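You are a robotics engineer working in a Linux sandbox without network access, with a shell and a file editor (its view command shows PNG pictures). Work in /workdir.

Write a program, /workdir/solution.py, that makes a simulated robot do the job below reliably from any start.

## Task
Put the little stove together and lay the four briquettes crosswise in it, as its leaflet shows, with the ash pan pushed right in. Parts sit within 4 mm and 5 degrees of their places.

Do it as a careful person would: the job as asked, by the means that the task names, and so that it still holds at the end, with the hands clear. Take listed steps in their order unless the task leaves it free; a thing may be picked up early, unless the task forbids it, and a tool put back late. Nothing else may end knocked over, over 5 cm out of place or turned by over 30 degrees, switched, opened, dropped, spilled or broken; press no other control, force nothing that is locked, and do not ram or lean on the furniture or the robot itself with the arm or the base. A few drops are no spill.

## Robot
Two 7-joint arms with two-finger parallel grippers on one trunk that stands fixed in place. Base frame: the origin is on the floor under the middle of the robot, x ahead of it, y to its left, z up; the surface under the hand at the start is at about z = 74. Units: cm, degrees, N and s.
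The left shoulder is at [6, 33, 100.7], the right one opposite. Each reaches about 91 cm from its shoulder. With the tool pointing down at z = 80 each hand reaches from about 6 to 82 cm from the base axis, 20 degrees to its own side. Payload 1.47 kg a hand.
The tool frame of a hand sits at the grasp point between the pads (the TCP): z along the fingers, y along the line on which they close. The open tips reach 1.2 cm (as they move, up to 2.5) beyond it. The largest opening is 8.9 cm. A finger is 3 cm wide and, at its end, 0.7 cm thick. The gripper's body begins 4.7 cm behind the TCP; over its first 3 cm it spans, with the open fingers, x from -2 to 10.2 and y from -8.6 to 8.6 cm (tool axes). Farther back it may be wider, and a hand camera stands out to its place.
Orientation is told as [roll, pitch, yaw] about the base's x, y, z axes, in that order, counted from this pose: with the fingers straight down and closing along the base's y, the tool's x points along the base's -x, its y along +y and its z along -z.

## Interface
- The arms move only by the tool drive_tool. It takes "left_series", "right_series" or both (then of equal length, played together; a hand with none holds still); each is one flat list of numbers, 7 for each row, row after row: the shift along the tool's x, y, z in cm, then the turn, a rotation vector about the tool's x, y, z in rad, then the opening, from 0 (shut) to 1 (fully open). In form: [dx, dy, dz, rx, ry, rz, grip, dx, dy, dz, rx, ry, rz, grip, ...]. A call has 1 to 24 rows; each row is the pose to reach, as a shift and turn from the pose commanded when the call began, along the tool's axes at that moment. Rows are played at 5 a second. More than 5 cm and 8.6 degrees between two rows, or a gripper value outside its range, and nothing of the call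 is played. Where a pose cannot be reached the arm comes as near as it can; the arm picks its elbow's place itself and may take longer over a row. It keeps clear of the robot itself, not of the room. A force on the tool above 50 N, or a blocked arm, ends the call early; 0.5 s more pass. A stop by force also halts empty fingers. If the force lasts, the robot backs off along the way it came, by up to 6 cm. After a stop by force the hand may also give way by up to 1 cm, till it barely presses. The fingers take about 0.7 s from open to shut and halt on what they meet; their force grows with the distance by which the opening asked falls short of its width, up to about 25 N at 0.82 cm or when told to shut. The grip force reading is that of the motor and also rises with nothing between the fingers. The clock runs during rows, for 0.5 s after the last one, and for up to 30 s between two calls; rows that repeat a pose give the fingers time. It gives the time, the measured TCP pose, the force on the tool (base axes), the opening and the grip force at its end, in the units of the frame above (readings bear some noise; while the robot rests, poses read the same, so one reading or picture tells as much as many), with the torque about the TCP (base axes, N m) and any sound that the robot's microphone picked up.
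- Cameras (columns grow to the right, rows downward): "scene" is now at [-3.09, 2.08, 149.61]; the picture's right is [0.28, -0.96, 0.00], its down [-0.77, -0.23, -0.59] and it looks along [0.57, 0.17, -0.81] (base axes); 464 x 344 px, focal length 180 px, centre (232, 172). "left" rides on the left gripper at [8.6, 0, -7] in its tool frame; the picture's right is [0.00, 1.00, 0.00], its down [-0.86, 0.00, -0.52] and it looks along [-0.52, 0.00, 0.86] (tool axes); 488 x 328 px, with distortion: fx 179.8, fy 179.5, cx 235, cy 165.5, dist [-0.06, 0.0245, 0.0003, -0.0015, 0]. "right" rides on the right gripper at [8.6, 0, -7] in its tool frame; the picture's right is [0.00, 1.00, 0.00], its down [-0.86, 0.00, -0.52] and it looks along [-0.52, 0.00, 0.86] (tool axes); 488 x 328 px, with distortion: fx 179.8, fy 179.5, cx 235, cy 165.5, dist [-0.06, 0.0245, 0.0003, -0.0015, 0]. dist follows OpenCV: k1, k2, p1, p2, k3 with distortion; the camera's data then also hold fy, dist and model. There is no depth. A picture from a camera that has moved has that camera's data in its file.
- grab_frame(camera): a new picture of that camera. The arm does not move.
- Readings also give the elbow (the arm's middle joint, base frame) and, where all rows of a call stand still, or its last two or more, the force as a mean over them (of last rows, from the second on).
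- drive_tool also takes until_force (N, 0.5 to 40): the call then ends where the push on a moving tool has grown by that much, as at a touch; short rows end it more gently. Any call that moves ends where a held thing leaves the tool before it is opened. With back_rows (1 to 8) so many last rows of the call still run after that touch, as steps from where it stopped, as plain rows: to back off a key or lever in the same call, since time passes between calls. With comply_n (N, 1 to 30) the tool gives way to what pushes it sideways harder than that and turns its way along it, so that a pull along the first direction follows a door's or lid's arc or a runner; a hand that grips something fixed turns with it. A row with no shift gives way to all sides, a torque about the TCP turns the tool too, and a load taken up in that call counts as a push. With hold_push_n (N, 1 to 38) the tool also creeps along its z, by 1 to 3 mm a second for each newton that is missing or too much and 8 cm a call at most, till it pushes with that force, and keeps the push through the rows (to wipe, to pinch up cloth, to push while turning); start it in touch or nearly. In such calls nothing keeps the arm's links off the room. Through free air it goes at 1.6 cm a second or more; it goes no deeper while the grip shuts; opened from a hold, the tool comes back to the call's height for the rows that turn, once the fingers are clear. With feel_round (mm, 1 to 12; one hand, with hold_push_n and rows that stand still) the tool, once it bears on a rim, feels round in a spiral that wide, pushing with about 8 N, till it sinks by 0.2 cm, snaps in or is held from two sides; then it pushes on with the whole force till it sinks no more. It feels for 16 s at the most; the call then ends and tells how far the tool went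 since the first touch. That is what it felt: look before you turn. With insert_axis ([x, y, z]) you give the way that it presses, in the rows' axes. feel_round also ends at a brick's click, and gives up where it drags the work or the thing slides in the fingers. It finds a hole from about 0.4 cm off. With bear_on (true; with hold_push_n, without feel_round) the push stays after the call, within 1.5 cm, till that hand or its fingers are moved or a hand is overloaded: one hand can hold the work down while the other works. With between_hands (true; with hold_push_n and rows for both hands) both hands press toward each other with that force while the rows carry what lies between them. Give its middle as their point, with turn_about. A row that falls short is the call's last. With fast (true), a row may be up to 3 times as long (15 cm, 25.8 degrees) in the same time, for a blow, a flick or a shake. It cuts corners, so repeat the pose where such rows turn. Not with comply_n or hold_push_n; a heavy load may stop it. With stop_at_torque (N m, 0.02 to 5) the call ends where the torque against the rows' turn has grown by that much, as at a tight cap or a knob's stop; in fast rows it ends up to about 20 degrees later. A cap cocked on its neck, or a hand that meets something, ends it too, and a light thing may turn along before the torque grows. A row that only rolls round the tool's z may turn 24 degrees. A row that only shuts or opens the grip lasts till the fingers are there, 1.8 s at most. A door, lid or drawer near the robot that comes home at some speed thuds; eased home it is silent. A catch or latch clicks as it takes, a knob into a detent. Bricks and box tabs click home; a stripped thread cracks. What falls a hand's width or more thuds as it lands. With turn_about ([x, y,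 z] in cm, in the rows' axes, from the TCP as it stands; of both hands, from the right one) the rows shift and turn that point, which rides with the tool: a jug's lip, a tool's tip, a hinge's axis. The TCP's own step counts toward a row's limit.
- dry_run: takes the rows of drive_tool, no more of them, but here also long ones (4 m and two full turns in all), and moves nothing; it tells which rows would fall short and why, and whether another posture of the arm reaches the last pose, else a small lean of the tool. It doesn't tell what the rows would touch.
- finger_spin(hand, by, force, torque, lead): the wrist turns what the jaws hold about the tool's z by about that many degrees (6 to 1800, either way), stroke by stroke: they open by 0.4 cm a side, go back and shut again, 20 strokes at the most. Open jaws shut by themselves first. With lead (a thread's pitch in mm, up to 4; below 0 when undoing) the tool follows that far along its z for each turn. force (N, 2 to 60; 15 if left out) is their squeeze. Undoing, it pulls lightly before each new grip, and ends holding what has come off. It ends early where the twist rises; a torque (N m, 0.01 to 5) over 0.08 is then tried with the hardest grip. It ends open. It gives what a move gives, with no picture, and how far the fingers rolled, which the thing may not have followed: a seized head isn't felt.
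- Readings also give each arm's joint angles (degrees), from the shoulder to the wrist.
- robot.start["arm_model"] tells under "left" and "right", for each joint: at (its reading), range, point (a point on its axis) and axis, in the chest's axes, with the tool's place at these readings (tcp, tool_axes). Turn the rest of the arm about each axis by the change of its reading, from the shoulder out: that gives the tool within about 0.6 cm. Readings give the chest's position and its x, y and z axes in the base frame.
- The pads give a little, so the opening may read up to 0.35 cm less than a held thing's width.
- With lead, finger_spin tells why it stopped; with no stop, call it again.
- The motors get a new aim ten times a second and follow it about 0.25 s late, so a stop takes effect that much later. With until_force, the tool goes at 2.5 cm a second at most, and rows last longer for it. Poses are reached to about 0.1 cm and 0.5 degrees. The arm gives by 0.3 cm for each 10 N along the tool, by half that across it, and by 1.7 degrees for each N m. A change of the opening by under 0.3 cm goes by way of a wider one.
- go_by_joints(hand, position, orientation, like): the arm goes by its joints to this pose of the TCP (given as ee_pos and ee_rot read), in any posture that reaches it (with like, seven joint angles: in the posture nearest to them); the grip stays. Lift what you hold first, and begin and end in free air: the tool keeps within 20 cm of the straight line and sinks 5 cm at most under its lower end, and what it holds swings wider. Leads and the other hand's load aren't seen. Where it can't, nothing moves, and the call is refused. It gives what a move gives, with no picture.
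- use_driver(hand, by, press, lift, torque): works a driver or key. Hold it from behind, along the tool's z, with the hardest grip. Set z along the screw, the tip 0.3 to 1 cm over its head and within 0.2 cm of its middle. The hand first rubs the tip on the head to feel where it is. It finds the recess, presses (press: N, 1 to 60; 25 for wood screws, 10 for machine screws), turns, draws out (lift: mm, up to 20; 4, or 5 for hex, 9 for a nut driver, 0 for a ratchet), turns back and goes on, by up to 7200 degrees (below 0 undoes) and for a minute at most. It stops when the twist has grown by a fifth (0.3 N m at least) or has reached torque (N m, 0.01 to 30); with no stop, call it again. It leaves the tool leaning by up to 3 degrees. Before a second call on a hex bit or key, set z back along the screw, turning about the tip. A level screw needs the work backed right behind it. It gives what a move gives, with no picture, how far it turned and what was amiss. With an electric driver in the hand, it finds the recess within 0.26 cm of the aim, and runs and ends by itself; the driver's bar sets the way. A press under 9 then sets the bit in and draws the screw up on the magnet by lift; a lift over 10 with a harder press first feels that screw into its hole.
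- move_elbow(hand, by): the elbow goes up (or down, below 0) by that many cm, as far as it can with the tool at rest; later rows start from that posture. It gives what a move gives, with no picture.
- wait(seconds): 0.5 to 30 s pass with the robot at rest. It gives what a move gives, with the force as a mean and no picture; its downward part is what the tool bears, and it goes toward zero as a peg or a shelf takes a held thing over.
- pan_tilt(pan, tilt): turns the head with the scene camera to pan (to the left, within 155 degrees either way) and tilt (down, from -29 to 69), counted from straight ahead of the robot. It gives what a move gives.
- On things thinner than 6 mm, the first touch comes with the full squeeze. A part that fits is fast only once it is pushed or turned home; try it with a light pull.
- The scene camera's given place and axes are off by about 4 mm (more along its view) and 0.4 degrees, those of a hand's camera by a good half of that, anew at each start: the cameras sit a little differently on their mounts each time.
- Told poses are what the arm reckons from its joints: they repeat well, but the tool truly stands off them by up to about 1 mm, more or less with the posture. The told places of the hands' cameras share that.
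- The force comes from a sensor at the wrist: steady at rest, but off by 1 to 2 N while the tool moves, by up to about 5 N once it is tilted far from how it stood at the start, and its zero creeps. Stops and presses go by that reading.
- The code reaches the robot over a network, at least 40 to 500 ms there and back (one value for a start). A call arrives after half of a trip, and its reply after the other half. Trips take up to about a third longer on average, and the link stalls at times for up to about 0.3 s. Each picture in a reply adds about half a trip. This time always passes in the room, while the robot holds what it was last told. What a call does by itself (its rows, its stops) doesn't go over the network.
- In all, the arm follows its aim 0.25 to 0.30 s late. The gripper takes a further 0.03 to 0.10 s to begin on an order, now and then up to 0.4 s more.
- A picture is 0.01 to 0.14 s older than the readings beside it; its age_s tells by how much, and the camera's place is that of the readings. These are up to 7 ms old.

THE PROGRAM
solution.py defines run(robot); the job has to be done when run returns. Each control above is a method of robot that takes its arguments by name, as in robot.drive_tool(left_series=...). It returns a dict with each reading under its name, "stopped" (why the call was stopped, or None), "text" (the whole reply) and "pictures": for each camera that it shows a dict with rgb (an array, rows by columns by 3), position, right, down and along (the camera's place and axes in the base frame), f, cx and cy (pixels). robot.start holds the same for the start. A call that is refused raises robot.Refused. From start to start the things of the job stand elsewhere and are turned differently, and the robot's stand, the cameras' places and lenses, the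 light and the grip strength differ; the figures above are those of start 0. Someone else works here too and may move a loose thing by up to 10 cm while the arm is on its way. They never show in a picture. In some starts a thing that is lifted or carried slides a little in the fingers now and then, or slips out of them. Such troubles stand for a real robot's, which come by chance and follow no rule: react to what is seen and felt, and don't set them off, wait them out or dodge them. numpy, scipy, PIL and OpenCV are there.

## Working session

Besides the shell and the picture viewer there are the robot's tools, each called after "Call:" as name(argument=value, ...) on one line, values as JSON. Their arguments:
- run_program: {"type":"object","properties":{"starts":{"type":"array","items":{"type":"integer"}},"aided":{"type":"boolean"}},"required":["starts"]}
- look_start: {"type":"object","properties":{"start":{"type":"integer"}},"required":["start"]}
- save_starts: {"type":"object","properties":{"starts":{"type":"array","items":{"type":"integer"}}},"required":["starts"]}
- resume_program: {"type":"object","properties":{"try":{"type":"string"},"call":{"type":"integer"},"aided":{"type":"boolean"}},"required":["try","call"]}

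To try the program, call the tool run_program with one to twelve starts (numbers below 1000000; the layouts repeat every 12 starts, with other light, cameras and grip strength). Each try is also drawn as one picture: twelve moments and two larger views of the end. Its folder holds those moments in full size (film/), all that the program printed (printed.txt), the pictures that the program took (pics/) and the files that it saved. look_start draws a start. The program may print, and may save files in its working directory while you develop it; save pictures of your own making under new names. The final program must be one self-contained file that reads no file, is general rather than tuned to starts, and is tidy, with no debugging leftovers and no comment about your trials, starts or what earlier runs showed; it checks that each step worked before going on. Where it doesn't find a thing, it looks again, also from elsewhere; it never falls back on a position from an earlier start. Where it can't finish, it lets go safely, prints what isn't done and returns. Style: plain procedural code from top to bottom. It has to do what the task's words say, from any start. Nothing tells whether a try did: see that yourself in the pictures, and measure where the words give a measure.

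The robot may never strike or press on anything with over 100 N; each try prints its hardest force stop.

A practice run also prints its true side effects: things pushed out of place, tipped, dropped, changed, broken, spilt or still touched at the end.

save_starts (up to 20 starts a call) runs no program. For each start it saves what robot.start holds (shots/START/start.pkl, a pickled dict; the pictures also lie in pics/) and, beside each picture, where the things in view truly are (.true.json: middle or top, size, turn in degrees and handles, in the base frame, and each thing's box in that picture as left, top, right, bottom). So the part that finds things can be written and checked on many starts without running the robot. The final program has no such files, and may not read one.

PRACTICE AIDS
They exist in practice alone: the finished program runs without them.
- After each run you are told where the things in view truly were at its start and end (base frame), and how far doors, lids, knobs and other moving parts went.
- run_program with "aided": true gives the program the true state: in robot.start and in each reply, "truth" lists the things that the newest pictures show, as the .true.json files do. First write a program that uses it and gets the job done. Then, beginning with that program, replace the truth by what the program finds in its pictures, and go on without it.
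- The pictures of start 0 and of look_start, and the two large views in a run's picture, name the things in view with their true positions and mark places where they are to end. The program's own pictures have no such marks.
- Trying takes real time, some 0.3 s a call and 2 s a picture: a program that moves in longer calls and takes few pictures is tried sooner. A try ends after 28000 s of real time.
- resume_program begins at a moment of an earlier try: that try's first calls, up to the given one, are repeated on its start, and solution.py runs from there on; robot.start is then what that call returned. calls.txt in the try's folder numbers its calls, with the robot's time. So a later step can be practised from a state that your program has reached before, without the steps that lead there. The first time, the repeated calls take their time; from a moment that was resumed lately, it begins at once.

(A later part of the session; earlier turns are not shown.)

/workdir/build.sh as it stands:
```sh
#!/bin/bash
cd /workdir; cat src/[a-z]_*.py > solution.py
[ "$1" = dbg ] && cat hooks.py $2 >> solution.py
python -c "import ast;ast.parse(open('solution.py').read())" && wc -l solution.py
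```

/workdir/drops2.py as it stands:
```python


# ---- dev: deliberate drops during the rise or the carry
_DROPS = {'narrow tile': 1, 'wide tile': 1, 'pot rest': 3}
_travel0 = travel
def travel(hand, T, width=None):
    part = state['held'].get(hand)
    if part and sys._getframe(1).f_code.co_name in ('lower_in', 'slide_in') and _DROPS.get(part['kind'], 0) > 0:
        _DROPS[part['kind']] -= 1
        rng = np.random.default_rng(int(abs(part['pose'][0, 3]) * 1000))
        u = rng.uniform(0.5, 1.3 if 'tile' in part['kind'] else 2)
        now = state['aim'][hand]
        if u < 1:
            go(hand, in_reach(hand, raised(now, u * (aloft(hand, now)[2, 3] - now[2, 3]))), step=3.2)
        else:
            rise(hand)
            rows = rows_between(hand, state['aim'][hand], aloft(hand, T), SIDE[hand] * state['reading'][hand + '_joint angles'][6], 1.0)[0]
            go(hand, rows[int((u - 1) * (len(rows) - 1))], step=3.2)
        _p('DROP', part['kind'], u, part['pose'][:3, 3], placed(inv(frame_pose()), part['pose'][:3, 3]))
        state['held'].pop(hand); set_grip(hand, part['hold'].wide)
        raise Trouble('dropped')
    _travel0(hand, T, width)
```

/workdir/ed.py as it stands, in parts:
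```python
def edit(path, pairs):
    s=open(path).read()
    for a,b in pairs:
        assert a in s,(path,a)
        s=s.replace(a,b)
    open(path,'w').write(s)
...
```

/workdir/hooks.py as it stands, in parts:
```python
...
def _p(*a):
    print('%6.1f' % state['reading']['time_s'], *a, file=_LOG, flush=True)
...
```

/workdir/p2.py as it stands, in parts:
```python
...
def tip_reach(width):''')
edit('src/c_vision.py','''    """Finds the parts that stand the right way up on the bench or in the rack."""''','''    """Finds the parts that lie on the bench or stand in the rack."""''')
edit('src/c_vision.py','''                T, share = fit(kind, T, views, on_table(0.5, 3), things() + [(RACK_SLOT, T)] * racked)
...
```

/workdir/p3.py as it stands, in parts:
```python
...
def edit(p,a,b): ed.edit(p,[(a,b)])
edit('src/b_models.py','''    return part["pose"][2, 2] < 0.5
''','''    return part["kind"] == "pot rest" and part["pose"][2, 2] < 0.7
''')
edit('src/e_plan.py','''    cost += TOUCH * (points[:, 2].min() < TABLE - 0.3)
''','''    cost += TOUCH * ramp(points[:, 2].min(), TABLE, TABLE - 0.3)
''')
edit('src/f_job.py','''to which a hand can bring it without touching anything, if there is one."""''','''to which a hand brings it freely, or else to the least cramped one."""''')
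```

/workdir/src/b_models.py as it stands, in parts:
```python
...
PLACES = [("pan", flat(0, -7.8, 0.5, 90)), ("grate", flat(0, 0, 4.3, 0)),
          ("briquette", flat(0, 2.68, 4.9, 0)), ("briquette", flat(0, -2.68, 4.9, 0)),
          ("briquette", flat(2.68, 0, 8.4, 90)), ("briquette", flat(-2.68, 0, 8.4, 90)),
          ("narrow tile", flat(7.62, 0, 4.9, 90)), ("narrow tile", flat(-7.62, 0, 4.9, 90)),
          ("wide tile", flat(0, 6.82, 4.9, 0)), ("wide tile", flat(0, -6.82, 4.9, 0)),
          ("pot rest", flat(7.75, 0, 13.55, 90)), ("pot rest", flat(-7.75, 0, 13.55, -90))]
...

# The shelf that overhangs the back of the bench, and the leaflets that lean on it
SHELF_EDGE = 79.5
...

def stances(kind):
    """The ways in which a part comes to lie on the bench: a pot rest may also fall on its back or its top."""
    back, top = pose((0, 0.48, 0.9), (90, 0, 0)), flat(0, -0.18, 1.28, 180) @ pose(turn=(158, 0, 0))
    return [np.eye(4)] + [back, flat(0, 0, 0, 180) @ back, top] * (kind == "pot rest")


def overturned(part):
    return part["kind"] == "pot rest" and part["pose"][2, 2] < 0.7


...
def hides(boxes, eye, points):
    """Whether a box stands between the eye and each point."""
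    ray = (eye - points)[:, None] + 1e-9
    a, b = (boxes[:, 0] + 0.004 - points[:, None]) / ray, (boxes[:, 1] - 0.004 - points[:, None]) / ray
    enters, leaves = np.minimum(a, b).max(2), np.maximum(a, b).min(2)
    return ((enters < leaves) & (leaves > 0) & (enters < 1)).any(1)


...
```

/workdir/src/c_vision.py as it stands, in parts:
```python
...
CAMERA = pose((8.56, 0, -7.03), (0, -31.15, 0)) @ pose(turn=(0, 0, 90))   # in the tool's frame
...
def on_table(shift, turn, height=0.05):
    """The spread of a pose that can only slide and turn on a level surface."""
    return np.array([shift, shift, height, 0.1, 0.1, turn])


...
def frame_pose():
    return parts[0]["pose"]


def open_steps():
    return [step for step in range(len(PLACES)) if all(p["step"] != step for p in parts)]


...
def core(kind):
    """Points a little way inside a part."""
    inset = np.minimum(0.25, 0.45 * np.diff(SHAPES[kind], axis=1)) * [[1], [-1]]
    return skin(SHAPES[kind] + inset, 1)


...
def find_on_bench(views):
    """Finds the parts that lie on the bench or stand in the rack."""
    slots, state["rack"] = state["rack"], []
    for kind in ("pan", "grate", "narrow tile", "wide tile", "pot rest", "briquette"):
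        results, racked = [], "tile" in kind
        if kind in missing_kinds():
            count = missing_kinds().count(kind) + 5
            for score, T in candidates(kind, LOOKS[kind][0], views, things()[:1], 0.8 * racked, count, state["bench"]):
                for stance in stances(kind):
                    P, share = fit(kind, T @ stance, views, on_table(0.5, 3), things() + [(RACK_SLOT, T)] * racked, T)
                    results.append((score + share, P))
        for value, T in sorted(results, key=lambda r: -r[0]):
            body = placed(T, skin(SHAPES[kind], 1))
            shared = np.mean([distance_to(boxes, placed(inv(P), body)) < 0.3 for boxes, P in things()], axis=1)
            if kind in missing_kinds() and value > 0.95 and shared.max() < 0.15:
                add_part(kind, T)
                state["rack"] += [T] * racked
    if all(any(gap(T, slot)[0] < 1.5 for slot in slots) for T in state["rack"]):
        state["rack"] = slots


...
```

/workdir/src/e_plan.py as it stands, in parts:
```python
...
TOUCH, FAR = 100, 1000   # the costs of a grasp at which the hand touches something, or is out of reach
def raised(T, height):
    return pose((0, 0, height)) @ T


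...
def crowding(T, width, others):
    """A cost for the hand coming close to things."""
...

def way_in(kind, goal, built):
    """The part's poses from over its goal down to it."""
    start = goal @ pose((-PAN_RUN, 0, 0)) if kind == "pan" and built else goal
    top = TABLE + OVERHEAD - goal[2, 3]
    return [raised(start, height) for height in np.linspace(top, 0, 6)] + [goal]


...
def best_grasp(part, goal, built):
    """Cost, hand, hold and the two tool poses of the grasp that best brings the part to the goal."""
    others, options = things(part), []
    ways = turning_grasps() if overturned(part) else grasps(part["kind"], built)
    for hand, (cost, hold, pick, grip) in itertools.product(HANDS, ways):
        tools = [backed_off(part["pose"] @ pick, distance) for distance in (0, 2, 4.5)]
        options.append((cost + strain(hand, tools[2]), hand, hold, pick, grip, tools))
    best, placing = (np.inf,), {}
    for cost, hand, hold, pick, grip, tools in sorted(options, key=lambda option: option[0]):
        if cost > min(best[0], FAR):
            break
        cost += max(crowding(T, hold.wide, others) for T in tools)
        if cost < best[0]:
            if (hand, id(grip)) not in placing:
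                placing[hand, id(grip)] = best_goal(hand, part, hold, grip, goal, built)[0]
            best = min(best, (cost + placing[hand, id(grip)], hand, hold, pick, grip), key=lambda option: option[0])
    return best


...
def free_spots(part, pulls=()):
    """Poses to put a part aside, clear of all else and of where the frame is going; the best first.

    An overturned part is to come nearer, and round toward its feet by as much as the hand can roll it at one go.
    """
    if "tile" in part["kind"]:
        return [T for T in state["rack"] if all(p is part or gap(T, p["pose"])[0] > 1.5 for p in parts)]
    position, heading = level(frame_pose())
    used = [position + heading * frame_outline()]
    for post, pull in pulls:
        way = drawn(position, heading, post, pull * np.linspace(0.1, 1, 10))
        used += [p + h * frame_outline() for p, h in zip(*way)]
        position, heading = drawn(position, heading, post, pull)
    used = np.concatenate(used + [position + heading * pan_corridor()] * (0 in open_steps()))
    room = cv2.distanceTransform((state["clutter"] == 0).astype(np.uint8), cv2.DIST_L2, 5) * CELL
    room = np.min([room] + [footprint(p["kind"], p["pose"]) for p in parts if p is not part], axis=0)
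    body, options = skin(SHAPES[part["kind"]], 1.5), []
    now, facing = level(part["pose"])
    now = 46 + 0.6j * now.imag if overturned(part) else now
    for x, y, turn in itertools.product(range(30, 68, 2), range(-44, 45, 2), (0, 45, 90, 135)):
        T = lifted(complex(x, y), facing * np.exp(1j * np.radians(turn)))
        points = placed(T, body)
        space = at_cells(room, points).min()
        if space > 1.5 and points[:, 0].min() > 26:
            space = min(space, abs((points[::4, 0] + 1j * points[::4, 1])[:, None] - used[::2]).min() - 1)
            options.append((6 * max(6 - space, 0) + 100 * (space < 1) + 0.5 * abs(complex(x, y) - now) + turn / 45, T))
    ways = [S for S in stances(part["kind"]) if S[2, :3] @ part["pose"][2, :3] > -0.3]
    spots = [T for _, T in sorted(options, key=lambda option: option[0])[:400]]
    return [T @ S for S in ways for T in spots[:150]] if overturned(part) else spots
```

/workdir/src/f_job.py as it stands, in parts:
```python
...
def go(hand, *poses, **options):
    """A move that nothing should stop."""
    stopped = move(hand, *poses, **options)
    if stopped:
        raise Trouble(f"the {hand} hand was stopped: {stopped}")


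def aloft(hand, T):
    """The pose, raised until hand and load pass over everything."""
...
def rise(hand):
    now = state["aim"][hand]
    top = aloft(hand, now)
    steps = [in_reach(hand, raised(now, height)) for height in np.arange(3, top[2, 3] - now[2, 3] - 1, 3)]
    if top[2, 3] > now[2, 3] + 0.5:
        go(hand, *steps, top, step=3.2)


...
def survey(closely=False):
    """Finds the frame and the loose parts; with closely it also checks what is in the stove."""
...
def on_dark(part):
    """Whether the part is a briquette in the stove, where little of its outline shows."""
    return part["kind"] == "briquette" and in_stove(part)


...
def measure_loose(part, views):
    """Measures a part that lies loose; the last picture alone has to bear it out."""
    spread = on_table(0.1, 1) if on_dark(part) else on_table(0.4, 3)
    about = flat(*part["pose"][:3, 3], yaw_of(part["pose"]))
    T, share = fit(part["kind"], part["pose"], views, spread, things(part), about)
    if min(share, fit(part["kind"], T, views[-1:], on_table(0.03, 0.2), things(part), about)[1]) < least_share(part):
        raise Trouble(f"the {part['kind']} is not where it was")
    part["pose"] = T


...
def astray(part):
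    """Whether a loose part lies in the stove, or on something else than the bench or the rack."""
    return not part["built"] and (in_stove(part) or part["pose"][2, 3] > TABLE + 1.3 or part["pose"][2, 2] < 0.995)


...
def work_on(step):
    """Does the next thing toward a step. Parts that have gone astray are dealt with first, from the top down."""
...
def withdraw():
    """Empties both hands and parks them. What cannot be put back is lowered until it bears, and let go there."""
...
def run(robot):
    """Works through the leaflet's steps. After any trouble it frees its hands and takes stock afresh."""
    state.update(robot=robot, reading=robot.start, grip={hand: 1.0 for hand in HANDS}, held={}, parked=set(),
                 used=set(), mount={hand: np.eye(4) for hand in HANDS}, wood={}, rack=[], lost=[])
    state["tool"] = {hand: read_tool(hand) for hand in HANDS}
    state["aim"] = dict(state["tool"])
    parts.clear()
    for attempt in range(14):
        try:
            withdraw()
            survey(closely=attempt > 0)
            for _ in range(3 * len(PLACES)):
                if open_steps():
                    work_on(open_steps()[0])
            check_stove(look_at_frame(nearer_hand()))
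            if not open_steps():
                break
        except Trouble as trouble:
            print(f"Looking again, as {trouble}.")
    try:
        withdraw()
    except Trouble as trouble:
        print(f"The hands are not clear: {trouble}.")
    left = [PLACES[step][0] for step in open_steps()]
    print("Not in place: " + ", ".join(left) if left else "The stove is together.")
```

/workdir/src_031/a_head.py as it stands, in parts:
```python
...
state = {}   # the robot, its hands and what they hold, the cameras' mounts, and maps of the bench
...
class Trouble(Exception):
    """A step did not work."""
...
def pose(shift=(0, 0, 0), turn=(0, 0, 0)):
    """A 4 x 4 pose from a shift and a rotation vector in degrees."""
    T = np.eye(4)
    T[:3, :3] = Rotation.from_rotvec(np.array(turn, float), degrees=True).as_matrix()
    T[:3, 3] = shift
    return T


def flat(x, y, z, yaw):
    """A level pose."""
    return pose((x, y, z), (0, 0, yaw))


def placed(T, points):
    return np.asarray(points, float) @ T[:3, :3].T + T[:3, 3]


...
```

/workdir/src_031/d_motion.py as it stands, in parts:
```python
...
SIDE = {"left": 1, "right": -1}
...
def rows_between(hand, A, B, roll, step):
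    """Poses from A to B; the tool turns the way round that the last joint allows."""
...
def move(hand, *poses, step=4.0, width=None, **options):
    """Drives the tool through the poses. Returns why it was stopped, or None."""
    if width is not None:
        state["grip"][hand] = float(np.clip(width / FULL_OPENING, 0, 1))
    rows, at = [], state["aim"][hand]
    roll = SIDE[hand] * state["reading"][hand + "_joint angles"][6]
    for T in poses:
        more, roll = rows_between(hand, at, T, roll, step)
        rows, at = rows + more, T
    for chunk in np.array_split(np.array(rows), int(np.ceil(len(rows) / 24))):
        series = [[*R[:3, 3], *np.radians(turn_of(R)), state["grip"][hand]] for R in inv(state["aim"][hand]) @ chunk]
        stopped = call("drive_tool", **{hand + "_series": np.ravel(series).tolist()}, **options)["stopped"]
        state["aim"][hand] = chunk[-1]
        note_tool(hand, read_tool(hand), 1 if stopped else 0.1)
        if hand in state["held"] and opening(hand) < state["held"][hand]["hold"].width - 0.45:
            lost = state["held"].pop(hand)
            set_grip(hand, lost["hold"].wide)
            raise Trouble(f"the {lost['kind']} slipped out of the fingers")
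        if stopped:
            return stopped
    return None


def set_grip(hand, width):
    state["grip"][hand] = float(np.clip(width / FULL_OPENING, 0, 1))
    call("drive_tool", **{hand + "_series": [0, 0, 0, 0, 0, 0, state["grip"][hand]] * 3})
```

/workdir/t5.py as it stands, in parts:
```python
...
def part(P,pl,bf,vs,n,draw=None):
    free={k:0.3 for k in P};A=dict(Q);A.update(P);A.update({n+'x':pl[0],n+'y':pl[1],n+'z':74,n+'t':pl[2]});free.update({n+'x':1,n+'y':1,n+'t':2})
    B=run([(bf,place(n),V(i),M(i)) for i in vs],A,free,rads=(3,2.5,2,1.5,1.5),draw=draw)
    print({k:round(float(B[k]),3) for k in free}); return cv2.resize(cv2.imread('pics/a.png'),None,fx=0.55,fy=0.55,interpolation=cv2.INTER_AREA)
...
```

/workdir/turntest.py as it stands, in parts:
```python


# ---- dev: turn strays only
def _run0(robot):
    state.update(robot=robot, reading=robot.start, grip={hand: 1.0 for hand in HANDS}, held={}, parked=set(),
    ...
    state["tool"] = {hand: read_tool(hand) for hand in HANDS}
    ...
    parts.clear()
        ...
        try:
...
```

```bash
cd /workdir && cat > e1.py <<'EOF'
import ed
ed.edit('src/b_models.py', [
('''def stances(kind):
    """The ways in which a part comes to lie on the bench: a pot rest may also fall on its back or its top."""
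    back, top = pose((0, 0.48, 0.9), (90, 0, 0)), flat(0, -0.18, 1.28, 180) @ pose(turn=(158, 0, 0))
    return [np.eye(4)] + [back, flat(0, 0, 0, 180) @ back, top] * (kind == "pot rest")
''','''def stances(kind):
    """The ways in which a part may lie on the bench."""
    fallen = kind == "pot rest" and kind in state["fallen"]
    return [np.eye(4)] + [ON_BACK, flat(0, 0, 0, 180) @ ON_BACK, ON_TOP] * fallen
'''),
('''# The shelf that overhangs''','''# A pot rest that falls may land on its back or its top. Let go when only tipped, it settles on its feet.
ON_BACK = pose((0, 0.48, 0.9), (90, 0, 0))
ON_TOP = flat(0, -0.18, 1.28, 180) @ pose(turn=(158, 0, 0))
TIPPED = pose((0, -0.9, 0), (45, 0, 0)) @ pose((0, 0.9, 0))

# The shelf that overhangs'''),
])
ed.edit('src/c_vision.py', [
('''                    results.append((score + share, P))
''','''                    if share > 0.7 or P[2, 2] > 0.9:
                        results.append((score + share, P))
'''),
])
ed.edit('src/d_motion.py', [
('''            set_grip(hand, lost["hold"].wide)
''','''            state["fallen"].add(lost["kind"])
            set_grip(hand, lost["hold"].wide)
'''),
])
ed.edit('src/e_plan.py', [
('''def way_in(kind''','''def blindness(T, part, others):
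    """A cost for things that stand between the hand's camera and the part."""
    points, eye = placed(part["pose"], core(part["kind"])), placed(T, CAMERA[:3, 3])
    hidden = [hides(boxes, placed(inv(P), eye), placed(inv(P), points)) for boxes, P in others]
    return TOUCH * np.any(hidden, axis=0).mean()


def way_in(kind'''),
('''        cost += max(crowding(T, hold.wide, others) for T in tools)
''','''        cost += max(crowding(T, hold.wide, others) for T in tools)
        if overturned(part):
            cost += max(blindness(T, part, others) for T in tools)
'''),
('''    An overturned part is to come nearer, and round toward its feet by as much as the hand can roll it at one go.
''','''    An overturned part goes to where there is room to lean the hand, and is rolled a stage toward its feet.
'''),
('''    now = 46 + 0.6j * now.imag if overturned(part) else now
    for x, y, turn in itertools.product(range(30, 68, 2), range(-44, 45, 2), (0, 45, 90, 135)):
''','''    now, ample, round_to = (46 + 0.6j * now.imag, 14, 360) if overturned(part) else (now, 6, 180)
    for x, y, turn in itertools.product(range(30, 68, 2), range(-44, 45, 2), range(0, round_to, 45)):
'''),
('''            options.append((6 * max(6 - space, 0) + 100 * (space < 1) + 0.5 * abs(complex(x, y) - now) + turn / 45, T))
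    ways = [S for S in stances(part["kind"]) if S[2, :3] @ part["pose"][2, :3] > -0.3]
    spots = [T for _, T in sorted(options, key=lambda option: option[0])[:400]]
    return [T @ S for S in ways for T in spots[:150]] if overturned(part) else spots
''','''            cost = 36 * max(1 - space / ample, 0) + 100 * (space < 1) + 0.5 * abs(complex(x, y) - now)
            options.append((cost + turn / 45 * (not overturned(part)), T))
    spots = [T for _, T in sorted(options, key=lambda option: option[0])[:400]]
    stages = [S for S in (TIPPED, ON_BACK, ON_TOP) if S[2, :3] @ part["pose"][2, :3] > -0.2]
    return [T @ S for S in stages[:2] for T in spots[:80]] if overturned(part) else spots
'''),
])
ed.edit('src/f_job.py', [
('''    spread = on_table(0.1, 1) if on_dark(part) else on_table(0.4, 3)
''','''    spread = on_table(0.1, 1) if on_dark(part) else on_table(0.4, 3)
    if overturned(part):
        spread = np.array([0.4, 0.4, 0.15, 1.5, 1.5, 3])
'''),
('''rack=[], lost=[])''','''rack=[], lost=[], fallen=set())'''),
('''    for attempt in range(14):
        try:
            withdraw()
            survey(closely=attempt > 0)
            for _ in range(3 * len(PLACES)):
                if open_steps():
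                    work_on(open_steps()[0])
''','''    moves_left = 3 * len(PLACES)
    for attempt in range(14):
        try:
            withdraw()
            survey(closely=attempt > 0)
            while open_steps() and moves_left:
                moves_left -= 1
                work_on(open_steps()[0])
'''),
('''            if not open_steps():
                break
        except''','''            if not (open_steps() and moves_left):
                break
        except'''),
])
for f in ('drops.py','drops2.py','droptest.py'):
    s=open(f).read()
    s=s.replace("state['held'].pop(hand);","state['held'].pop(hand); state['fallen'].add(part['kind']);")
    open(f,'w').write(s)
s=open('turntest.py').read().replace("lost=[])","lost=[], fallen={'pot rest'})"); open('turntest.py','w').write(s)
EOF
PYTHONPATH=. python e1.py && ./build.sh dbg turntest.py; grep -n "fallen" drops*.py droptest.py turntest.py | head; for s in 13 14 19; do echo == $s; grep -n -E "DROP|PRINT" runs/036_start$s/log.txt | head -12; done
```

```text
1841 solution.py
drops.py:16:        state['held'].pop(hand); state['fallen'].add(part['kind']); set_grip(hand, part['hold'].wide)
drops2.py:20:        state['held'].pop(hand); state['fallen'].add(part['kind']); set_grip(hand, part['hold'].wide)
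drops_show.py:10:        if fits[i]['who'] not in('find_fallen','<genexpr>'): i+=1;continue
droptest.py:26:            state['held'].pop(hand); state['fallen'].add(part['kind']); set_grip(hand, hold.wide)
turntest.py:6:                 used=set(HANDS), mount={hand: np.eye(4) for hand in HANDS}, wood={}, rack=[], lost=[], fallen={'pot rest'})
== 13
59: 136.2 PRINT Looking again, as the pan is not where it was.
462: 664.9 DROP narrow tile 1.0530887253734988 [64.82 34.16 91.42] [-10.91  22.69  17.36]
464: 666.5 PRINT Looking again, as dropped.
626: 849.6 DROP wide tile 0.8400944290414302 [72.02 37.49 89.29] [-9.94 30.53 15.33]
628: 851.2 PRINT Looking again, as dropped.
779:1031.3 DROP pot rest 1.1792603975159774 [ 57.36 -11.49  91.82] [23.28 -8.37 17.82]
781:1032.9 PRINT Looking again, as dropped.
922:1232.7 DROP pot rest 1.04765034744309 [49.71 -9.39 91.78] [ 17.34 -13.64  17.77]
924:1234.3 PRINT Looking again, as dropped.
2099:2828.7 PRINT Looking again, as the pot rest slipped out of the fingers.
3190:4310.8 PRINT Looking again, as the pot rest slipped out of the fingers.
3261:4409.2 DROP pot rest 1.1251557354659028 [62.86 -7.56 91.9 ] [22.95 -1.62 17.86]
== 14
146: 254.0 PRINT Looking again, as the grate is not where it was.
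462: 589.5 DROP narrow tile 0.6423869849595595 [60.27 37.29 86.66] [-12.56  22.8   12.57]
464: 591.0 PRINT Looking again, as dropped.
629: 742.8 DROP wide tile 1.0169838872904675 [66.58 34.67 91.47] [-6.23 25.44 17.44]
631: 744.1 PRINT Looking again, as dropped.
797: 908.1 DROP pot rest 1.472096298448061 [46.84  3.55 92.04] [  2.06 -10.49  18.02]
799: 909.5 PRINT Looking again, as dropped.
860: 979.5 PRINT Looking again, as the pot rest is not where it was.
918:1051.8 PRINT Looking again, as the pot rest is not where it was.
976:1127.1 PRINT Looking again, as the pot rest is not where it was.
1034:1201.4 PRINT Looking again, as the pot rest is not where it was.
1167:1358.3 DROP pot rest 0.6340935534665004 [56.34 -8.37 86.42] [ 17.23 -12.08  12.38]
== 19
115: 191.7 PRINT Looking again, as the grate slipped out of the fingers.
432: 572.9 DROP narrow tile 0.6823534252132545 [66.91 29.46 87.1 ] [-18.83 -31.81  13.07]
434: 574.4 PRINT Looking again, as dropped.
584: 742.6 DROP wide tile 0.5546307726667462 [73.73 29.59 85.48] [-25.48 -31.8   11.28]
586: 744.1 PRINT Looking again, as dropped.
743: 925.2 DROP pot rest 1.7198468701594385 [46.5  -9.42 91.95] [ 3.02  6.1  17.93]
745: 926.7 PRINT Looking again, as dropped.
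868:1070.4 PRINT Looking again, as the fingers met something on their way to the briquette.
1273:1522.5 DROP pot rest 1.4754927468958217 [ 43.06 -16.29  91.94] [ 6.87 12.93 17.88]
1275:1524.1 PRINT Looking again, as dropped.
1450:1680.9 PRINT Looking again, as the pot rest is not where it was.
1514:1753.0 PRINT Looking again, as the pot rest is not where it was.
```

Call:
resume_program(try="runs/032_start6", call=97, aided=true)

```text
start 6: the program ran to its end; ended at 473 s after 84 calls; force stops 0; side effects: none; picture: runs/037_start6/film.png
truly, at the start (base frame, cm): stove frame middle [65.3, 9.0, 81.5], turned -90.0 degrees; ash pan middle [54.7, 27.0, 75.8], turned -90.0 degrees; grate middle [49.3, 45.7, 74.8], turned 134.0 degrees; test briquette middle [64.8, -3.9, 75.7], turned -11.0 degrees; test briquette middle [73.1, -13.3, 75.7], turned -109.0 degrees; test briquette middle [60.1, -18.7, 75.7], turned -81.0 degrees; test briquette middle [72.0, -21.7, 75.7], turned -180.0 degrees; narrow clay tile middle [66.9, 39.5, 79.0], turned -90.0 degrees; narrow clay tile middle [70.3, 39.5, 79.0], turned -90.0 degrees; wide clay tile middle [73.7, 39.5, 79.0], turned -90.0 degrees; wide clay tile middle [77.1, 39.5, 79.0], turned -90.0 degrees; pot rest middle [48.8, -15.3, 75.0], turned 28.0 degrees; pot rest middle [39.2, 7.0, 75.0], turned -19.0 degrees; wrapped briquette middle [42.0, 73.7, 75.9], turned 4.0 degrees; wrapped briquette middle [42.0, 81.1, 75.9], turned 2.0 degrees; firelighter box middle [58.0, 73.5, 75.5], turned -2.0 degrees
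truly, at the end (base frame, cm): stove frame middle [65.3, 9.0, 81.5], turned -90.0 degrees; ash pan middle [54.7, 27.0, 75.8], turned -90.0 degrees; grate middle [49.3, 45.7, 74.8], turned 134.0 degrees; test briquette middle [64.8, -3.9, 75.7], turned -11.0 degrees; test briquette middle [73.1, -13.3, 75.7], turned -109.0 degrees; test briquette middle [60.1, -18.7, 75.7], turned -81.0 degrees; test briquette middle [72.0, -21.7, 75.7], turned -180.0 degrees; narrow clay tile middle [66.9, 39.5, 79.0], turned -90.0 degrees; narrow clay tile middle [70.3, 39.5, 79.0], turned -90.0 degrees; wide clay tile middle [73.7, 39.5, 79.0], turned -90.0 degrees; wide clay tile middle [77.1, 39.5, 79.0], turned -90.0 degrees; pot rest middle [45.4, -17.1, 75.0], turned 30.0 degrees; pot rest middle [32.4, 24.7, 75.0], turned -24.0 degrees; guide plate middle [51.3, -59.0, 75.7], turned -90.0 degrees; plate rest middle [51.3, -59.0, 74.6], turned -90.0 degrees; wrapped briquette middle [42.0, 73.7, 75.9], turned 4.0 degrees
rests [([47.3, -16.1, 74.1], [-0.0, -0.0, 1.0]), ([34.4, 8.6, 74.9], [0.0, 1.0, 0.0])] []
rests [([34.4, 24.0, 74.0], [0.0, 0.0, 1.0]), ([47.3, -16.1, 74.0], [0.0, -0.0, 1.0])] []
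```

```bash
cd /workdir && cat > drops3.py <<'EOF'


# ---- dev: deliberate overturning drops of the rests during the carry
_DROPS = {'pot rest': 2}
_travel0 = travel
def travel(hand, T, width=None):
    part = state['held'].get(hand)
    if part and sys._getframe(1).f_code.co_name in ('lower_in', 'slide_in') and _DROPS.get(part['kind'], 0) > 0:
        _DROPS[part['kind']] -= 1
        rng = np.random.default_rng(int(abs(part['pose'][0, 3]) * 1000))
        u = rng.uniform(1.0, 1.5)
        rise(hand)
        rows = rows_between(hand, state['aim'][hand], aloft(hand, T), SIDE[hand] * state['reading'][hand + '_joint angles'][6], 1.0)[0]
        go(hand, raised(rows[int((u - 1) * (len(rows) - 1))], 4), step=3.2)
        aim = state['aim'][hand]
        sign = max((1, -1), key=lambda s: (aim @ pose(turn=(0, 30 * s, 0)) @ inv(part['grip']))[2, 1])
        move(hand, aim @ pose(turn=(0, sign * 70, 0)))
        _p('DROP', part['kind'], u, part['pose'][:3, 3], placed(inv(frame_pose()), part['pose'][:3, 3]), part['pose'][2, :3])
        state['held'].pop(hand); state['fallen'].add(part['kind']); set_grip(hand, part['hold'].wide)
        move(hand, aim)
        raise Trouble('dropped')
    _travel0(hand, T, width)
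_work0 = work_on; _works = [0]
def work_on(step):
    _works[0] += step >= 10
    if _works[0] > 12: raise RuntimeError('too many moves')
    _p('WORK', step, [(p['kind'], np.round(p['pose'][:3, 3], 1).tolist(), np.round(p['pose'][2, :3], 2).tolist()) for p in parts if astray(p)])
    _work0(step)
EOF
./build.sh dbg drops3.py
```

```text
1851 solution.py
```

Call:
run_program(starts=[13,14,19,16,21,22], aided=true)

```text
start 13: the program ran to its end; ended at 1420 s after 625 calls; force stops 0; side effects: none; picture: runs/038_start13/film.png
truly, at the start (base frame, cm): stove frame middle [63.5, 8.5, 81.5], turned -87.0 degrees; ash pan middle [41.7, 25.3, 75.8], turned -79.0 degrees; grate middle [46.4, 46.9, 74.8], turned -16.0 degrees; test briquette middle [72.8, -4.5, 75.7], turned -3.0 degrees; test briquette middle [71.6, -10.3, 75.7], turned -179.0 degrees; test briquette middle [72.1, -16.2, 75.7], turned -5.0 degrees; test briquette middle [74.6, -22.7, 75.7], turned -171.0 degrees; narrow clay tile middle [65.5, 36.0, 79.0], turned -76.0 degrees; narrow clay tile middle [68.8, 36.8, 79.0], turned -76.0 degrees; wide clay tile middle [72.2, 37.6, 79.0], turned -76.0 degrees; wide clay tile middle [75.5, 38.4, 79.0], turned -76.0 degrees; pot rest middle [47.1, -11.4, 75.0], turned 22.0 degrees; pot rest middle [60.1, -14.1, 75.0], turned -167.0 degrees; guide plate middle [51.3, -59.0, 75.7], turned -90.0 degrees; plate rest middle [51.3, -59.0, 74.6], turned -90.0 degrees; press base middle [62.5, -59.0, 79.4], turned -90.0 degrees
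truly, at the end (base frame, cm): stove frame middle [50.3, 11.9, 81.5], turned -57.0 degrees; ash pan middle [48.7, 10.7, 76.3], turned -57.0 degrees; grate middle [51.9, 12.8, 79.2], turned -57.0 degrees; test briquette middle [54.1, 14.1, 80.7], turned -56.0 degrees; test briquette middle [53.3, 10.5, 84.2], turned -147.0 degrees; test briquette middle [49.6, 11.3, 80.7], turned -57.0 degrees; test briquette middle [50.3, 15.0, 84.2], turned -147.0 degrees; narrow clay tile middle [55.9, 6.5, 83.2], turned 33.0 degrees; narrow clay tile middle [47.6, 19.2, 83.2], turned 33.0 degrees; wide clay tile middle [57.5, 16.7, 83.2], turned -57.0 degrees; wide clay tile middle [46.0, 9.1, 83.2], turned -57.0 degrees; pot rest middle [54.9, 8.0, 88.6], turned -57.0 degrees; pot rest middle [48.7, 17.7, 88.6], turned 123.0 degrees; guide plate middle [51.3, -59.0, 75.7], turned -90.0 degrees; plate rest middle [51.3, -59.0, 74.6], turned -90.0 degrees; wrapped briquette middle [42.0, 73.7, 75.9], turned 4.0 degrees
The stove is together.

start 14: the program ran to its end; ended at 1378 s after 676 calls; force stops 0; side effects: none; picture: runs/038_start14/film.png
truly, at the start (base frame, cm): stove frame middle [65.8, 10.5, 81.5], turned -91.0 degrees; ash pan middle [42.8, 14.8, 75.8], turned -89.0 degrees; grate middle [32.1, 32.0, 74.8], turned -167.0 degrees; test briquette middle [71.9, -3.6, 75.7], turned -2.0 degrees; test briquette middle [73.3, -9.4, 75.7], turned 179.0 degrees; test briquette middle [73.0, -15.3, 75.7], turned 3.0 degrees; test briquette middle [70.8, -24.4, 75.7], turned -178.0 degrees; narrow clay tile middle [60.3, 37.3, 79.0], turned -108.0 degrees; narrow clay tile middle [63.5, 36.3, 79.0], turned -108.0 degrees; wide clay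 tile middle [66.8, 35.3, 79.0], turned -108.0 degrees; wide clay tile middle [70.0, 34.3, 79.0], turned -108.0 degrees; pot rest middle [33.8, -1.0, 75.0], turned 52.0 degrees; pot rest middle [58.1, -9.3, 75.0], turned 150.0 degrees; press pipe middle [58.5, -30.5, 77.7], turned -90.0 degrees; ejector disc middle [50.5, -31.5, 74.8], turned -90.0 degrees; press pipe middle [66.5, -30.0, 77.7], turned -90.0 degrees
truly, at the end (base frame, cm): stove frame middle [51.5, 11.1, 81.5], turned -45.0 degrees; ash pan middle [50.1, 9.7, 76.3], turned -45.0 degrees; grate middle [52.9, 12.3, 79.2], turned 135.0 degrees; test briquette middle [54.7, 14.2, 80.7], turned -45.0 degrees; test briquette middle [50.9, 14.3, 84.2], turned -135.0 degrees; test briquette middle [54.7, 10.6, 84.2], turned 45.0 degrees; test briquette middle [50.8, 10.6, 80.7], turned -45.0 degrees; narrow clay tile middle [58.0, 6.9, 83.2], turned -135.0 degrees; narrow clay tile middle [47.4, 17.8, 83.2], turned -135.0 degrees; wide clay tile middle [57.6, 17.1, 83.2], turned 135.0 degrees; wide clay tile middle [47.9, 7.6, 83.2], turned 135.0 degrees; pot rest middle [48.7, 16.5, 88.6], turned 135.0 degrees; pot rest middle [56.8, 8.4, 88.6], turned -45.0 degrees; guide plate middle [51.3, -59.0, 75.7], turned -90.0 degrees; plate rest middle [51.3, -59.0, 74.6], turned -90.0 degrees; wrapped briquette middle [42.0, 73.7, 75.9], turned 4.0 degrees
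The stove is together.

start 19: the program ran to its end; ended at 1487 s after 694 calls; force stops 0; side effects: none; picture: runs/038_start19/film.png
truly, at the start (base frame, cm): stove frame middle [49.3, -1.3, 81.5], turned -178.0 degrees; ash pan middle [54.7, 17.0, 75.8], turned -90.0 degrees; grate middle [52.1, 35.9, 74.8], turned 144.0 degrees; test briquette middle [73.6, -9.2, 75.7], turned 84.0 degrees; test briquette middle [72.0, -20.1, 75.7], turned -180.0 degrees; test briquette middle [72.0, -25.9, 75.7], turned 0.0 degrees; test briquette middle [72.0, -31.7, 75.7], turned -180.0 degrees; narrow clay tile middle [66.9, 29.5, 79.0], turned -90.0 degrees; narrow clay tile middle [70.3, 29.5, 79.0], turned -90.0 degrees; wide clay tile middle [73.7, 29.5, 79.0], turned -90.0 degrees; wide clay tile middle [77.1, 29.5, 79.0], turned -90.0 degrees; pot rest middle [46.1, -30.7, 75.0], turned 114.0 degrees; pot rest middle [59.6, -23.0, 75.0], turned -180.0 degrees; wrapped briquette middle [42.0, 63.7, 75.9], turned 4.0 degrees; press pipe middle [58.5, -40.5, 77.7], turned -90.0 degrees; ejector disc middle [50.5, -41.5, 74.8], turned -90.0 degrees
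truly, at the end (base frame, cm): stove frame middle [49.3, -1.3, 81.5], turned -178.0 degrees; ash pan middle [49.2, 0.7, 76.3], turned -178.0 degrees; grate middle [49.5, -3.1, 79.2], turned -178.0 degrees; test briquette middle [49.6, -5.7, 80.7], turned -178.0 degrees; test briquette middle [49.4, -0.4, 80.7], turned -178.0 degrees; test briquette middle [52.1, -2.9, 84.2], turned 92.0 degrees; test briquette middle [46.8, -3.2, 84.2], turned -88.0 degrees; narrow clay tile middle [41.9, -3.3, 83.2], turned -88.0 degrees; narrow clay tile middle [57.1, -2.8, 83.2], turned -88.0 degrees; wide clay tile middle [49.6, -9.8, 83.2], turned 2.0 degrees; wide clay tile middle [49.2, 3.7, 83.2], turned 2.0 degrees; pot rest middle [43.7, -3.3, 88.6], turned -178.0 degrees; pot rest middle [55.1, -2.9, 88.6], turned 2.0 degrees; wrapped briquette middle [42.0, 63.7, 75.9], turned 4.0 degrees; ejector disc middle [50.0, -49.5, 74.8], turned -90.0 degrees; wrapped briquette middle [42.0, 71.1, 75.9], turned 2.0 degrees
The stove is together.

start 16: the program ran to its end; ended at 1437 s after 629 calls; force stops 0; side effects: none; picture: runs/038_start16/film.png
truly, at the start (base frame, cm): stove frame middle [66.5, -1.3, 81.5], turned -96.0 degrees; ash pan middle [43.6, 17.7, 75.8], turned 141.0 degrees; grate middle [53.1, 39.4, 74.8], turned 7.0 degrees; test briquette middle [72.0, -14.3, 75.7], turned 0.0 degrees; test briquette middle [72.2, -20.3, 75.7], turned 176.0 degrees; test briquette middle [74.1, -26.0, 75.7], turned 3.0 degrees; test briquette middle [70.9, -33.6, 75.7], turned -173.0 degrees; narrow clay tile middle [66.2, 30.2, 79.0], turned -91.0 degrees; narrow clay tile middle [69.6, 30.1, 79.0], turned -91.0 degrees; wide clay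 tile middle [73.0, 30.0, 79.0], turned -91.0 degrees; wide clay tile middle [76.4, 29.9, 79.0], turned -91.0 degrees; pot rest middle [37.0, -15.4, 75.0], turned 104.0 degrees; pot rest middle [53.6, -22.2, 75.0], turned 172.0 degrees; wrapped briquette middle [42.0, 63.7, 75.9], turned 4.0 degrees; wrapped briquette middle [42.0, 71.1, 75.9], turned 2.0 degrees; firelighter box middle [58.0, 63.5, 75.5], turned -2.0 degrees
truly, at the end (base frame, cm): stove frame middle [58.1, 3.2, 81.5], turned -75.0 degrees; ash pan middle [56.2, 2.7, 76.3], turned -75.0 degrees; grate middle [59.8, 3.7, 79.2], turned -74.0 degrees; test briquette middle [57.2, 3.1, 80.7], turned 106.0 degrees; test briquette middle [60.5, 1.1, 84.2], turned -164.0 degrees; test briquette middle [59.1, 6.3, 84.2], turned 15.0 degrees; test briquette middle [62.4, 4.4, 80.7], turned -75.0 degrees; narrow clay tile middle [61.8, -3.6, 83.2], turned 15.0 degrees; narrow clay tile middle [57.8, 11.1, 83.2], turned 15.0 degrees; wide clay tile middle [66.4, 5.5, 83.2], turned -75.0 degrees; wide clay tile middle [53.2, 2.0, 83.2], turned -75.0 degrees; pot rest middle [58.3, 9.2, 88.6], turned 105.0 degrees; pot rest middle [61.3, -1.8, 88.6], turned -75.0 degrees; wrapped briquette middle [42.0, 63.7, 75.9], turned 4.0 degrees; wrapped briquette middle [42.0, 71.1, 75.9], turned 2.0 degrees; ejector disc middle [50.0, -49.5, 74.8], turned -90.0 degrees
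The stove is together.

start 21: the program ran to its end; ended at 1326 s after 653 calls; force stops 0; side effects: none; picture: runs/038_start21/film.png
truly, at the start (base frame, cm): stove frame middle [66.4, 8.2, 81.5], turned -89.0 degrees; ash pan middle [55.8, 30.7, 75.8], turned -90.0 degrees; grate middle [55.6, 49.5, 74.8], turned -53.0 degrees; test briquette middle [72.0, -4.3, 75.7], turned 0.0 degrees; test briquette middle [58.8, -5.0, 75.7], turned 168.0 degrees; test briquette middle [74.3, -15.0, 75.7], turned 7.0 degrees; test briquette middle [67.0, -21.7, 75.7], turned -176.0 degrees; narrow clay tile middle [68.4, 39.8, 79.0], turned -91.0 degrees; narrow clay tile middle [71.8, 39.8, 79.0], turned -91.0 degrees; wide clay tile middle [75.2, 39.7, 79.0], turned -91.0 degrees; wide clay tile middle [78.6, 39.7, 79.0], turned -91.0 degrees; pot rest middle [41.0, 2.7, 75.0], turned -28.0 degrees; pot rest middle [51.2, -14.8, 75.0], turned -98.0 degrees; wrapped briquette middle [42.0, 73.7, 75.9], turned 4.0 degrees; wrapped briquette middle [42.0, 81.1, 75.9], turned 2.0 degrees; firelighter box middle [58.0, 73.5, 75.5], turned -2.0 degrees
truly, at the end (base frame, cm): stove frame middle [48.8, 14.2, 81.5], turned -53.0 degrees; ash pan middle [47.3, 13.0, 76.3], turned -53.0 degrees; grate middle [50.3, 15.2, 79.2], turned -53.0 degrees; test briquette middle [51.9, 13.1, 84.2], turned 37.0 degrees; test briquette middle [52.4, 16.9, 80.7], turned 127.0 degrees; test briquette middle [48.6, 17.4, 84.2], turned 37.0 degrees; test briquette middle [48.1, 13.7, 80.7], turned -53.0 degrees; narrow clay tile middle [54.7, 9.2, 83.2], turned 37.0 degrees; narrow clay tile middle [45.7, 21.4, 83.2], turned 37.0 degrees; wide clay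 tile middle [55.7, 19.4, 83.2], turned -53.0 degrees; wide clay tile middle [44.8, 11.2, 83.2], turned 127.0 degrees; pot rest middle [53.6, 10.7, 88.6], turned -53.0 degrees; pot rest middle [46.8, 19.8, 88.6], turned 127.0 degrees; guide plate middle [51.3, -59.0, 75.7], turned -90.0 degrees; plate rest middle [51.3, -59.0, 74.6], turned -90.0 degrees; wrapped briquette middle [42.0, 73.7, 75.9], turned 4.0 degrees
The stove is together.

start 22: the program ran to its end; ended at 1220 s after 580 calls; force stops 0; side effects: none; picture: runs/038_start22/film.png
truly, at the start (base frame, cm): stove frame middle [66.1, 9.2, 81.5], turned -98.0 degrees; ash pan middle [54.2, 28.5, 75.8], turned -83.0 degrees; grate middle [55.4, 46.2, 74.8], turned 140.0 degrees; test briquette middle [75.8, -4.4, 75.7], turned 3.0 degrees; test briquette middle [73.5, -10.1, 75.7], turned 177.0 degrees; test briquette middle [74.0, -17.0, 75.7], turned -17.0 degrees; test briquette middle [74.9, -24.8, 75.7], turned 178.0 degrees; narrow clay tile middle [67.3, 39.3, 79.0], turned -90.0 degrees; narrow clay tile middle [70.7, 39.3, 79.0], turned -90.0 degrees; wide clay tile middle [74.1, 39.3, 79.0], turned -90.0 degrees; wide clay tile middle [77.5, 39.3, 79.0], turned -90.0 degrees; pot rest middle [55.2, -13.2, 75.0], turned 57.0 degrees; pot rest middle [38.9, -12.3, 75.0], turned -12.0 degrees; wrapped briquette middle [42.0, 73.7, 75.9], turned 4.0 degrees; press pipe middle [58.5, -30.5, 77.7], turned -90.0 degrees; ejector disc middle [50.5, -31.5, 74.8], turned -90.0 degrees
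truly, at the end (base frame, cm): stove frame middle [54.0, 10.0, 81.5], turned -49.0 degrees; ash pan middle [52.6, 8.7, 76.3], turned -49.0 degrees; grate middle [55.5, 11.1, 79.2], turned 130.0 degrees; test briquette middle [57.2, 9.0, 84.2], turned 40.0 degrees; test briquette middle [53.3, 9.5, 80.7], turned 130.0 degrees; test briquette middle [57.4, 12.9, 80.7], turned 131.0 degrees; test briquette middle [53.7, 13.2, 84.2], turned -139.0 degrees; narrow clay tile middle [60.3, 5.4, 83.2], turned 41.0 degrees; narrow clay tile middle [50.4, 16.9, 83.2], turned 40.0 degrees; wide clay tile middle [60.6, 15.6, 83.2], turned -49.0 degrees; wide clay tile middle [50.2, 6.6, 83.2], turned -49.0 degrees; pot rest middle [51.7, 15.5, 88.6], turned 130.0 degrees; pot rest middle [59.1, 6.8, 88.6], turned -50.0 degrees; guide plate middle [51.3, -59.0, 75.7], turned -90.0 degrees; plate rest middle [51.3, -59.0, 74.6], turned -90.0 degrees; wrapped briquette middle [42.0, 73.7, 75.9], turned 4.0 degrees
The stove is together.
```

```bash
cd /workdir; for s in 13 14 19 16 21 22; do echo == $s; grep -E "DROP|PRINT|WORK 1[01]" runs/038_start$s/log.txt | cut -c1-200; done
```

```text
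== 13
 619.9 PRINT Looking again, as the wide tile slipped out of the fingers.
 769.8 WORK 10 []
 802.7 DROP pot rest 1.4969323491257334 [58.1  -1.6  94.75] [15.49 -2.51 20.81] [0.   0.95 0.3 ]
 807.1 PRINT Looking again, as dropped.
 869.6 WORK 10 [('pot rest', [57.9, -2.5, 74.9], [-0.0, 1.0, 0.0])]
 976.9 WORK 10 []
1012.1 DROP pot rest 1.3532419701210032 [50.24 -4.36 94.56] [ 13.51 -10.59  20.54] [0.   0.59 0.81]
1015.6 PRINT Looking again, as dropped.
1078.8 WORK 10 [('pot rest', [57.6, 1.6, 75.3], [-0.0, 0.37, -0.93])]
1192.6 WORK 10 [('pot rest', [34.4, -14.0, 75.0], [0.0, 1.0, 0.0])]
1296.0 WORK 10 []
1349.7 WORK 11 []
1419.5 PRINT The stove is together.
== 14
 228.6 PRINT Looking again, as the grate is not where it was.
 635.5 PRINT Looking again, as the wide tile does not go down into its place.
 781.9 WORK 10 []
 809.6 DROP pot rest 1.0834498343104908 [35.05 -1.16 94.65] [ -2.83 -22.08  20.64] [0.   0.94 0.33]
 813.5 PRINT Looking again, as dropped.
 866.5 WORK 10 [('pot rest', [37.4, 0.9, 75.3], [0.0, 0.37, -0.93])]
 981.0 WORK 10 [('pot rest', [36.2, -9.9, 75.3], [0.0, 0.37, -0.93])]
1082.2 WORK 10 [('pot rest', [37.6, -17.9, 74.9], [0.0, 1.0, -0.0])]
1176.4 WORK 10 []
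1208.3 DROP pot rest 1.353406385482699 [43.43 -8.43 94.4 ] [  8.19 -21.31  20.35] [0.   0.63 0.78]
1211.5 PRINT Looking again, as dropped.
1267.2 WORK 10 []
1313.7 WORK 11 []
1378.3 PRINT The stove is together.
== 19
 603.8 WORK 10 []
 635.2 DROP pot rest 1.1049098607784675 [ 59.42 -20.74  94.58] [-9.53 17.86 20.53] [0.   0.94 0.35]
 639.6 PRINT Looking again, as dropped.
 688.5 WORK 10 [('pot rest', [58.2, -20.1, 75.3], [0.0, 0.37, -0.93])]
 794.2 WORK 10 [('pot rest', [66.3, 18.2, 74.9], [-0.0, 1.0, 0.0])]
 894.3 WORK 10 []
 936.1 DROP pot rest 1.2509412341869042 [61.11 15.7  94.7 ] [-12.5  -18.3   20.64] [0.   0.94 0.35]
 940.9 PRINT Looking again, as dropped.
 991.9 WORK 10 [('pot rest', [60.0, 14.5, 75.3], [0.0, 0.37, -0.93])]
1095.5 WORK 10 [('pot rest', [58.1, 22.3, 74.9], [0.0, 1.0, -0.0])]
1138.5 PRINT Looking again, as the pot rest slipped out of the fingers.
1188.0 WORK 10 [('pot rest', [58.1, 20.5, 75.3], [-0.0, 0.37, -0.93])]
1290.0 WORK 10 [('pot rest', [60.1, 22.4, 75.0], [-0.0, 1.0, -0.0])]
1325.2 PRINT Looking again, as the pot rest slipped out of the fingers.
1373.3 WORK 10 []
1419.5 WORK 11 []
1487.3 PRINT The stove is together.
== 16
 702.1 WORK 10 []
 734.7 DROP pot rest 1.3385327878093534 [ 57.64 -14.31  94.58] [16.84 -6.77 20.47] [-0.    0.95  0.32]
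 739.3 PRINT Looking again, as dropped.
 790.8 WORK 10 [('pot rest', [54.2, -16.4, 75.3], [0.0, 0.37, -0.93])]
 896.2 WORK 10 [('pot rest', [66.1, -23.6, 74.9], [0.0, 1.0, -0.0])]
1001.5 WORK 10 []
1043.6 DROP pot rest 1.4591139139350378 [ 63.   -10.53  94.62] [14.62 -0.63 20.52] [0.   0.94 0.34]
1048.7 PRINT Looking again, as dropped.
1101.5 WORK 10 [('pot rest', [62.5, -11.9, 75.3], [-0.0, 0.37, -0.93])]
1205.6 WORK 10 [('pot rest', [66.0, -20.4, 75.0], [0.0, 1.0, 0.0])]
1310.0 WORK 10 []
1365.3 WORK 11 []
1436.7 PRINT The stove is together.
== 21
 875.2 WORK 10 []
 896.4 DROP pot rest 1.196031047458883 [36.8  -1.33 94.47] [  5.2  -20.68  20.59] [0.   0.89 0.46]
 900.2 PRINT Looking again, as dropped.
 953.9 WORK 10 [('pot rest', [38.1, -2.2, 75.2], [0.0, 0.37, -0.93])]
1048.2 WORK 10 [('pot rest', [33.6, -9.8, 74.8], [0.0, 1.0, -0.0])]
1141.3 WORK 10 []
1173.2 DROP pot rest 1.182153065673719 [35.83 -4.27 94.47] [  7.03 -23.19  20.58] [0.   0.84 0.55]
1176.8 PRINT Looking again, as dropped.
1231.7 WORK 10 []
1271.7 WORK 11 []
1325.9 PRINT The stove is together.
== 22
 559.2 PRINT Looking again, as the narrow tile slipped out of the fingers.
 744.8 WORK 10 []
 767.1 DROP pot rest 1.2315270801098834 [43.9  -7.72 94.59] [  6.91 -20.96  20.86] [-0.    0.64  0.77]
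 770.4 PRINT Looking again, as dropped.
 826.3 WORK 10 []
 859.2 DROP pot rest 1.0186021468116344 [40.79 -6.06 94.41] [  3.58 -22.26  20.7 ] [-0.    0.77  0.63]
 862.8 PRINT Looking again, as dropped.
 920.9 WORK 10 [('pot rest', [42.6, -6.5, 75.1], [-0.0, 0.37, -0.93])]
1021.7 WORK 10 [('pot rest', [35.6, -6.1, 74.7], [0.0, 1.0, 0.0])]
1120.1 WORK 10 []
1162.6 WORK 11 []
1219.9 PRINT The stove is together.
```

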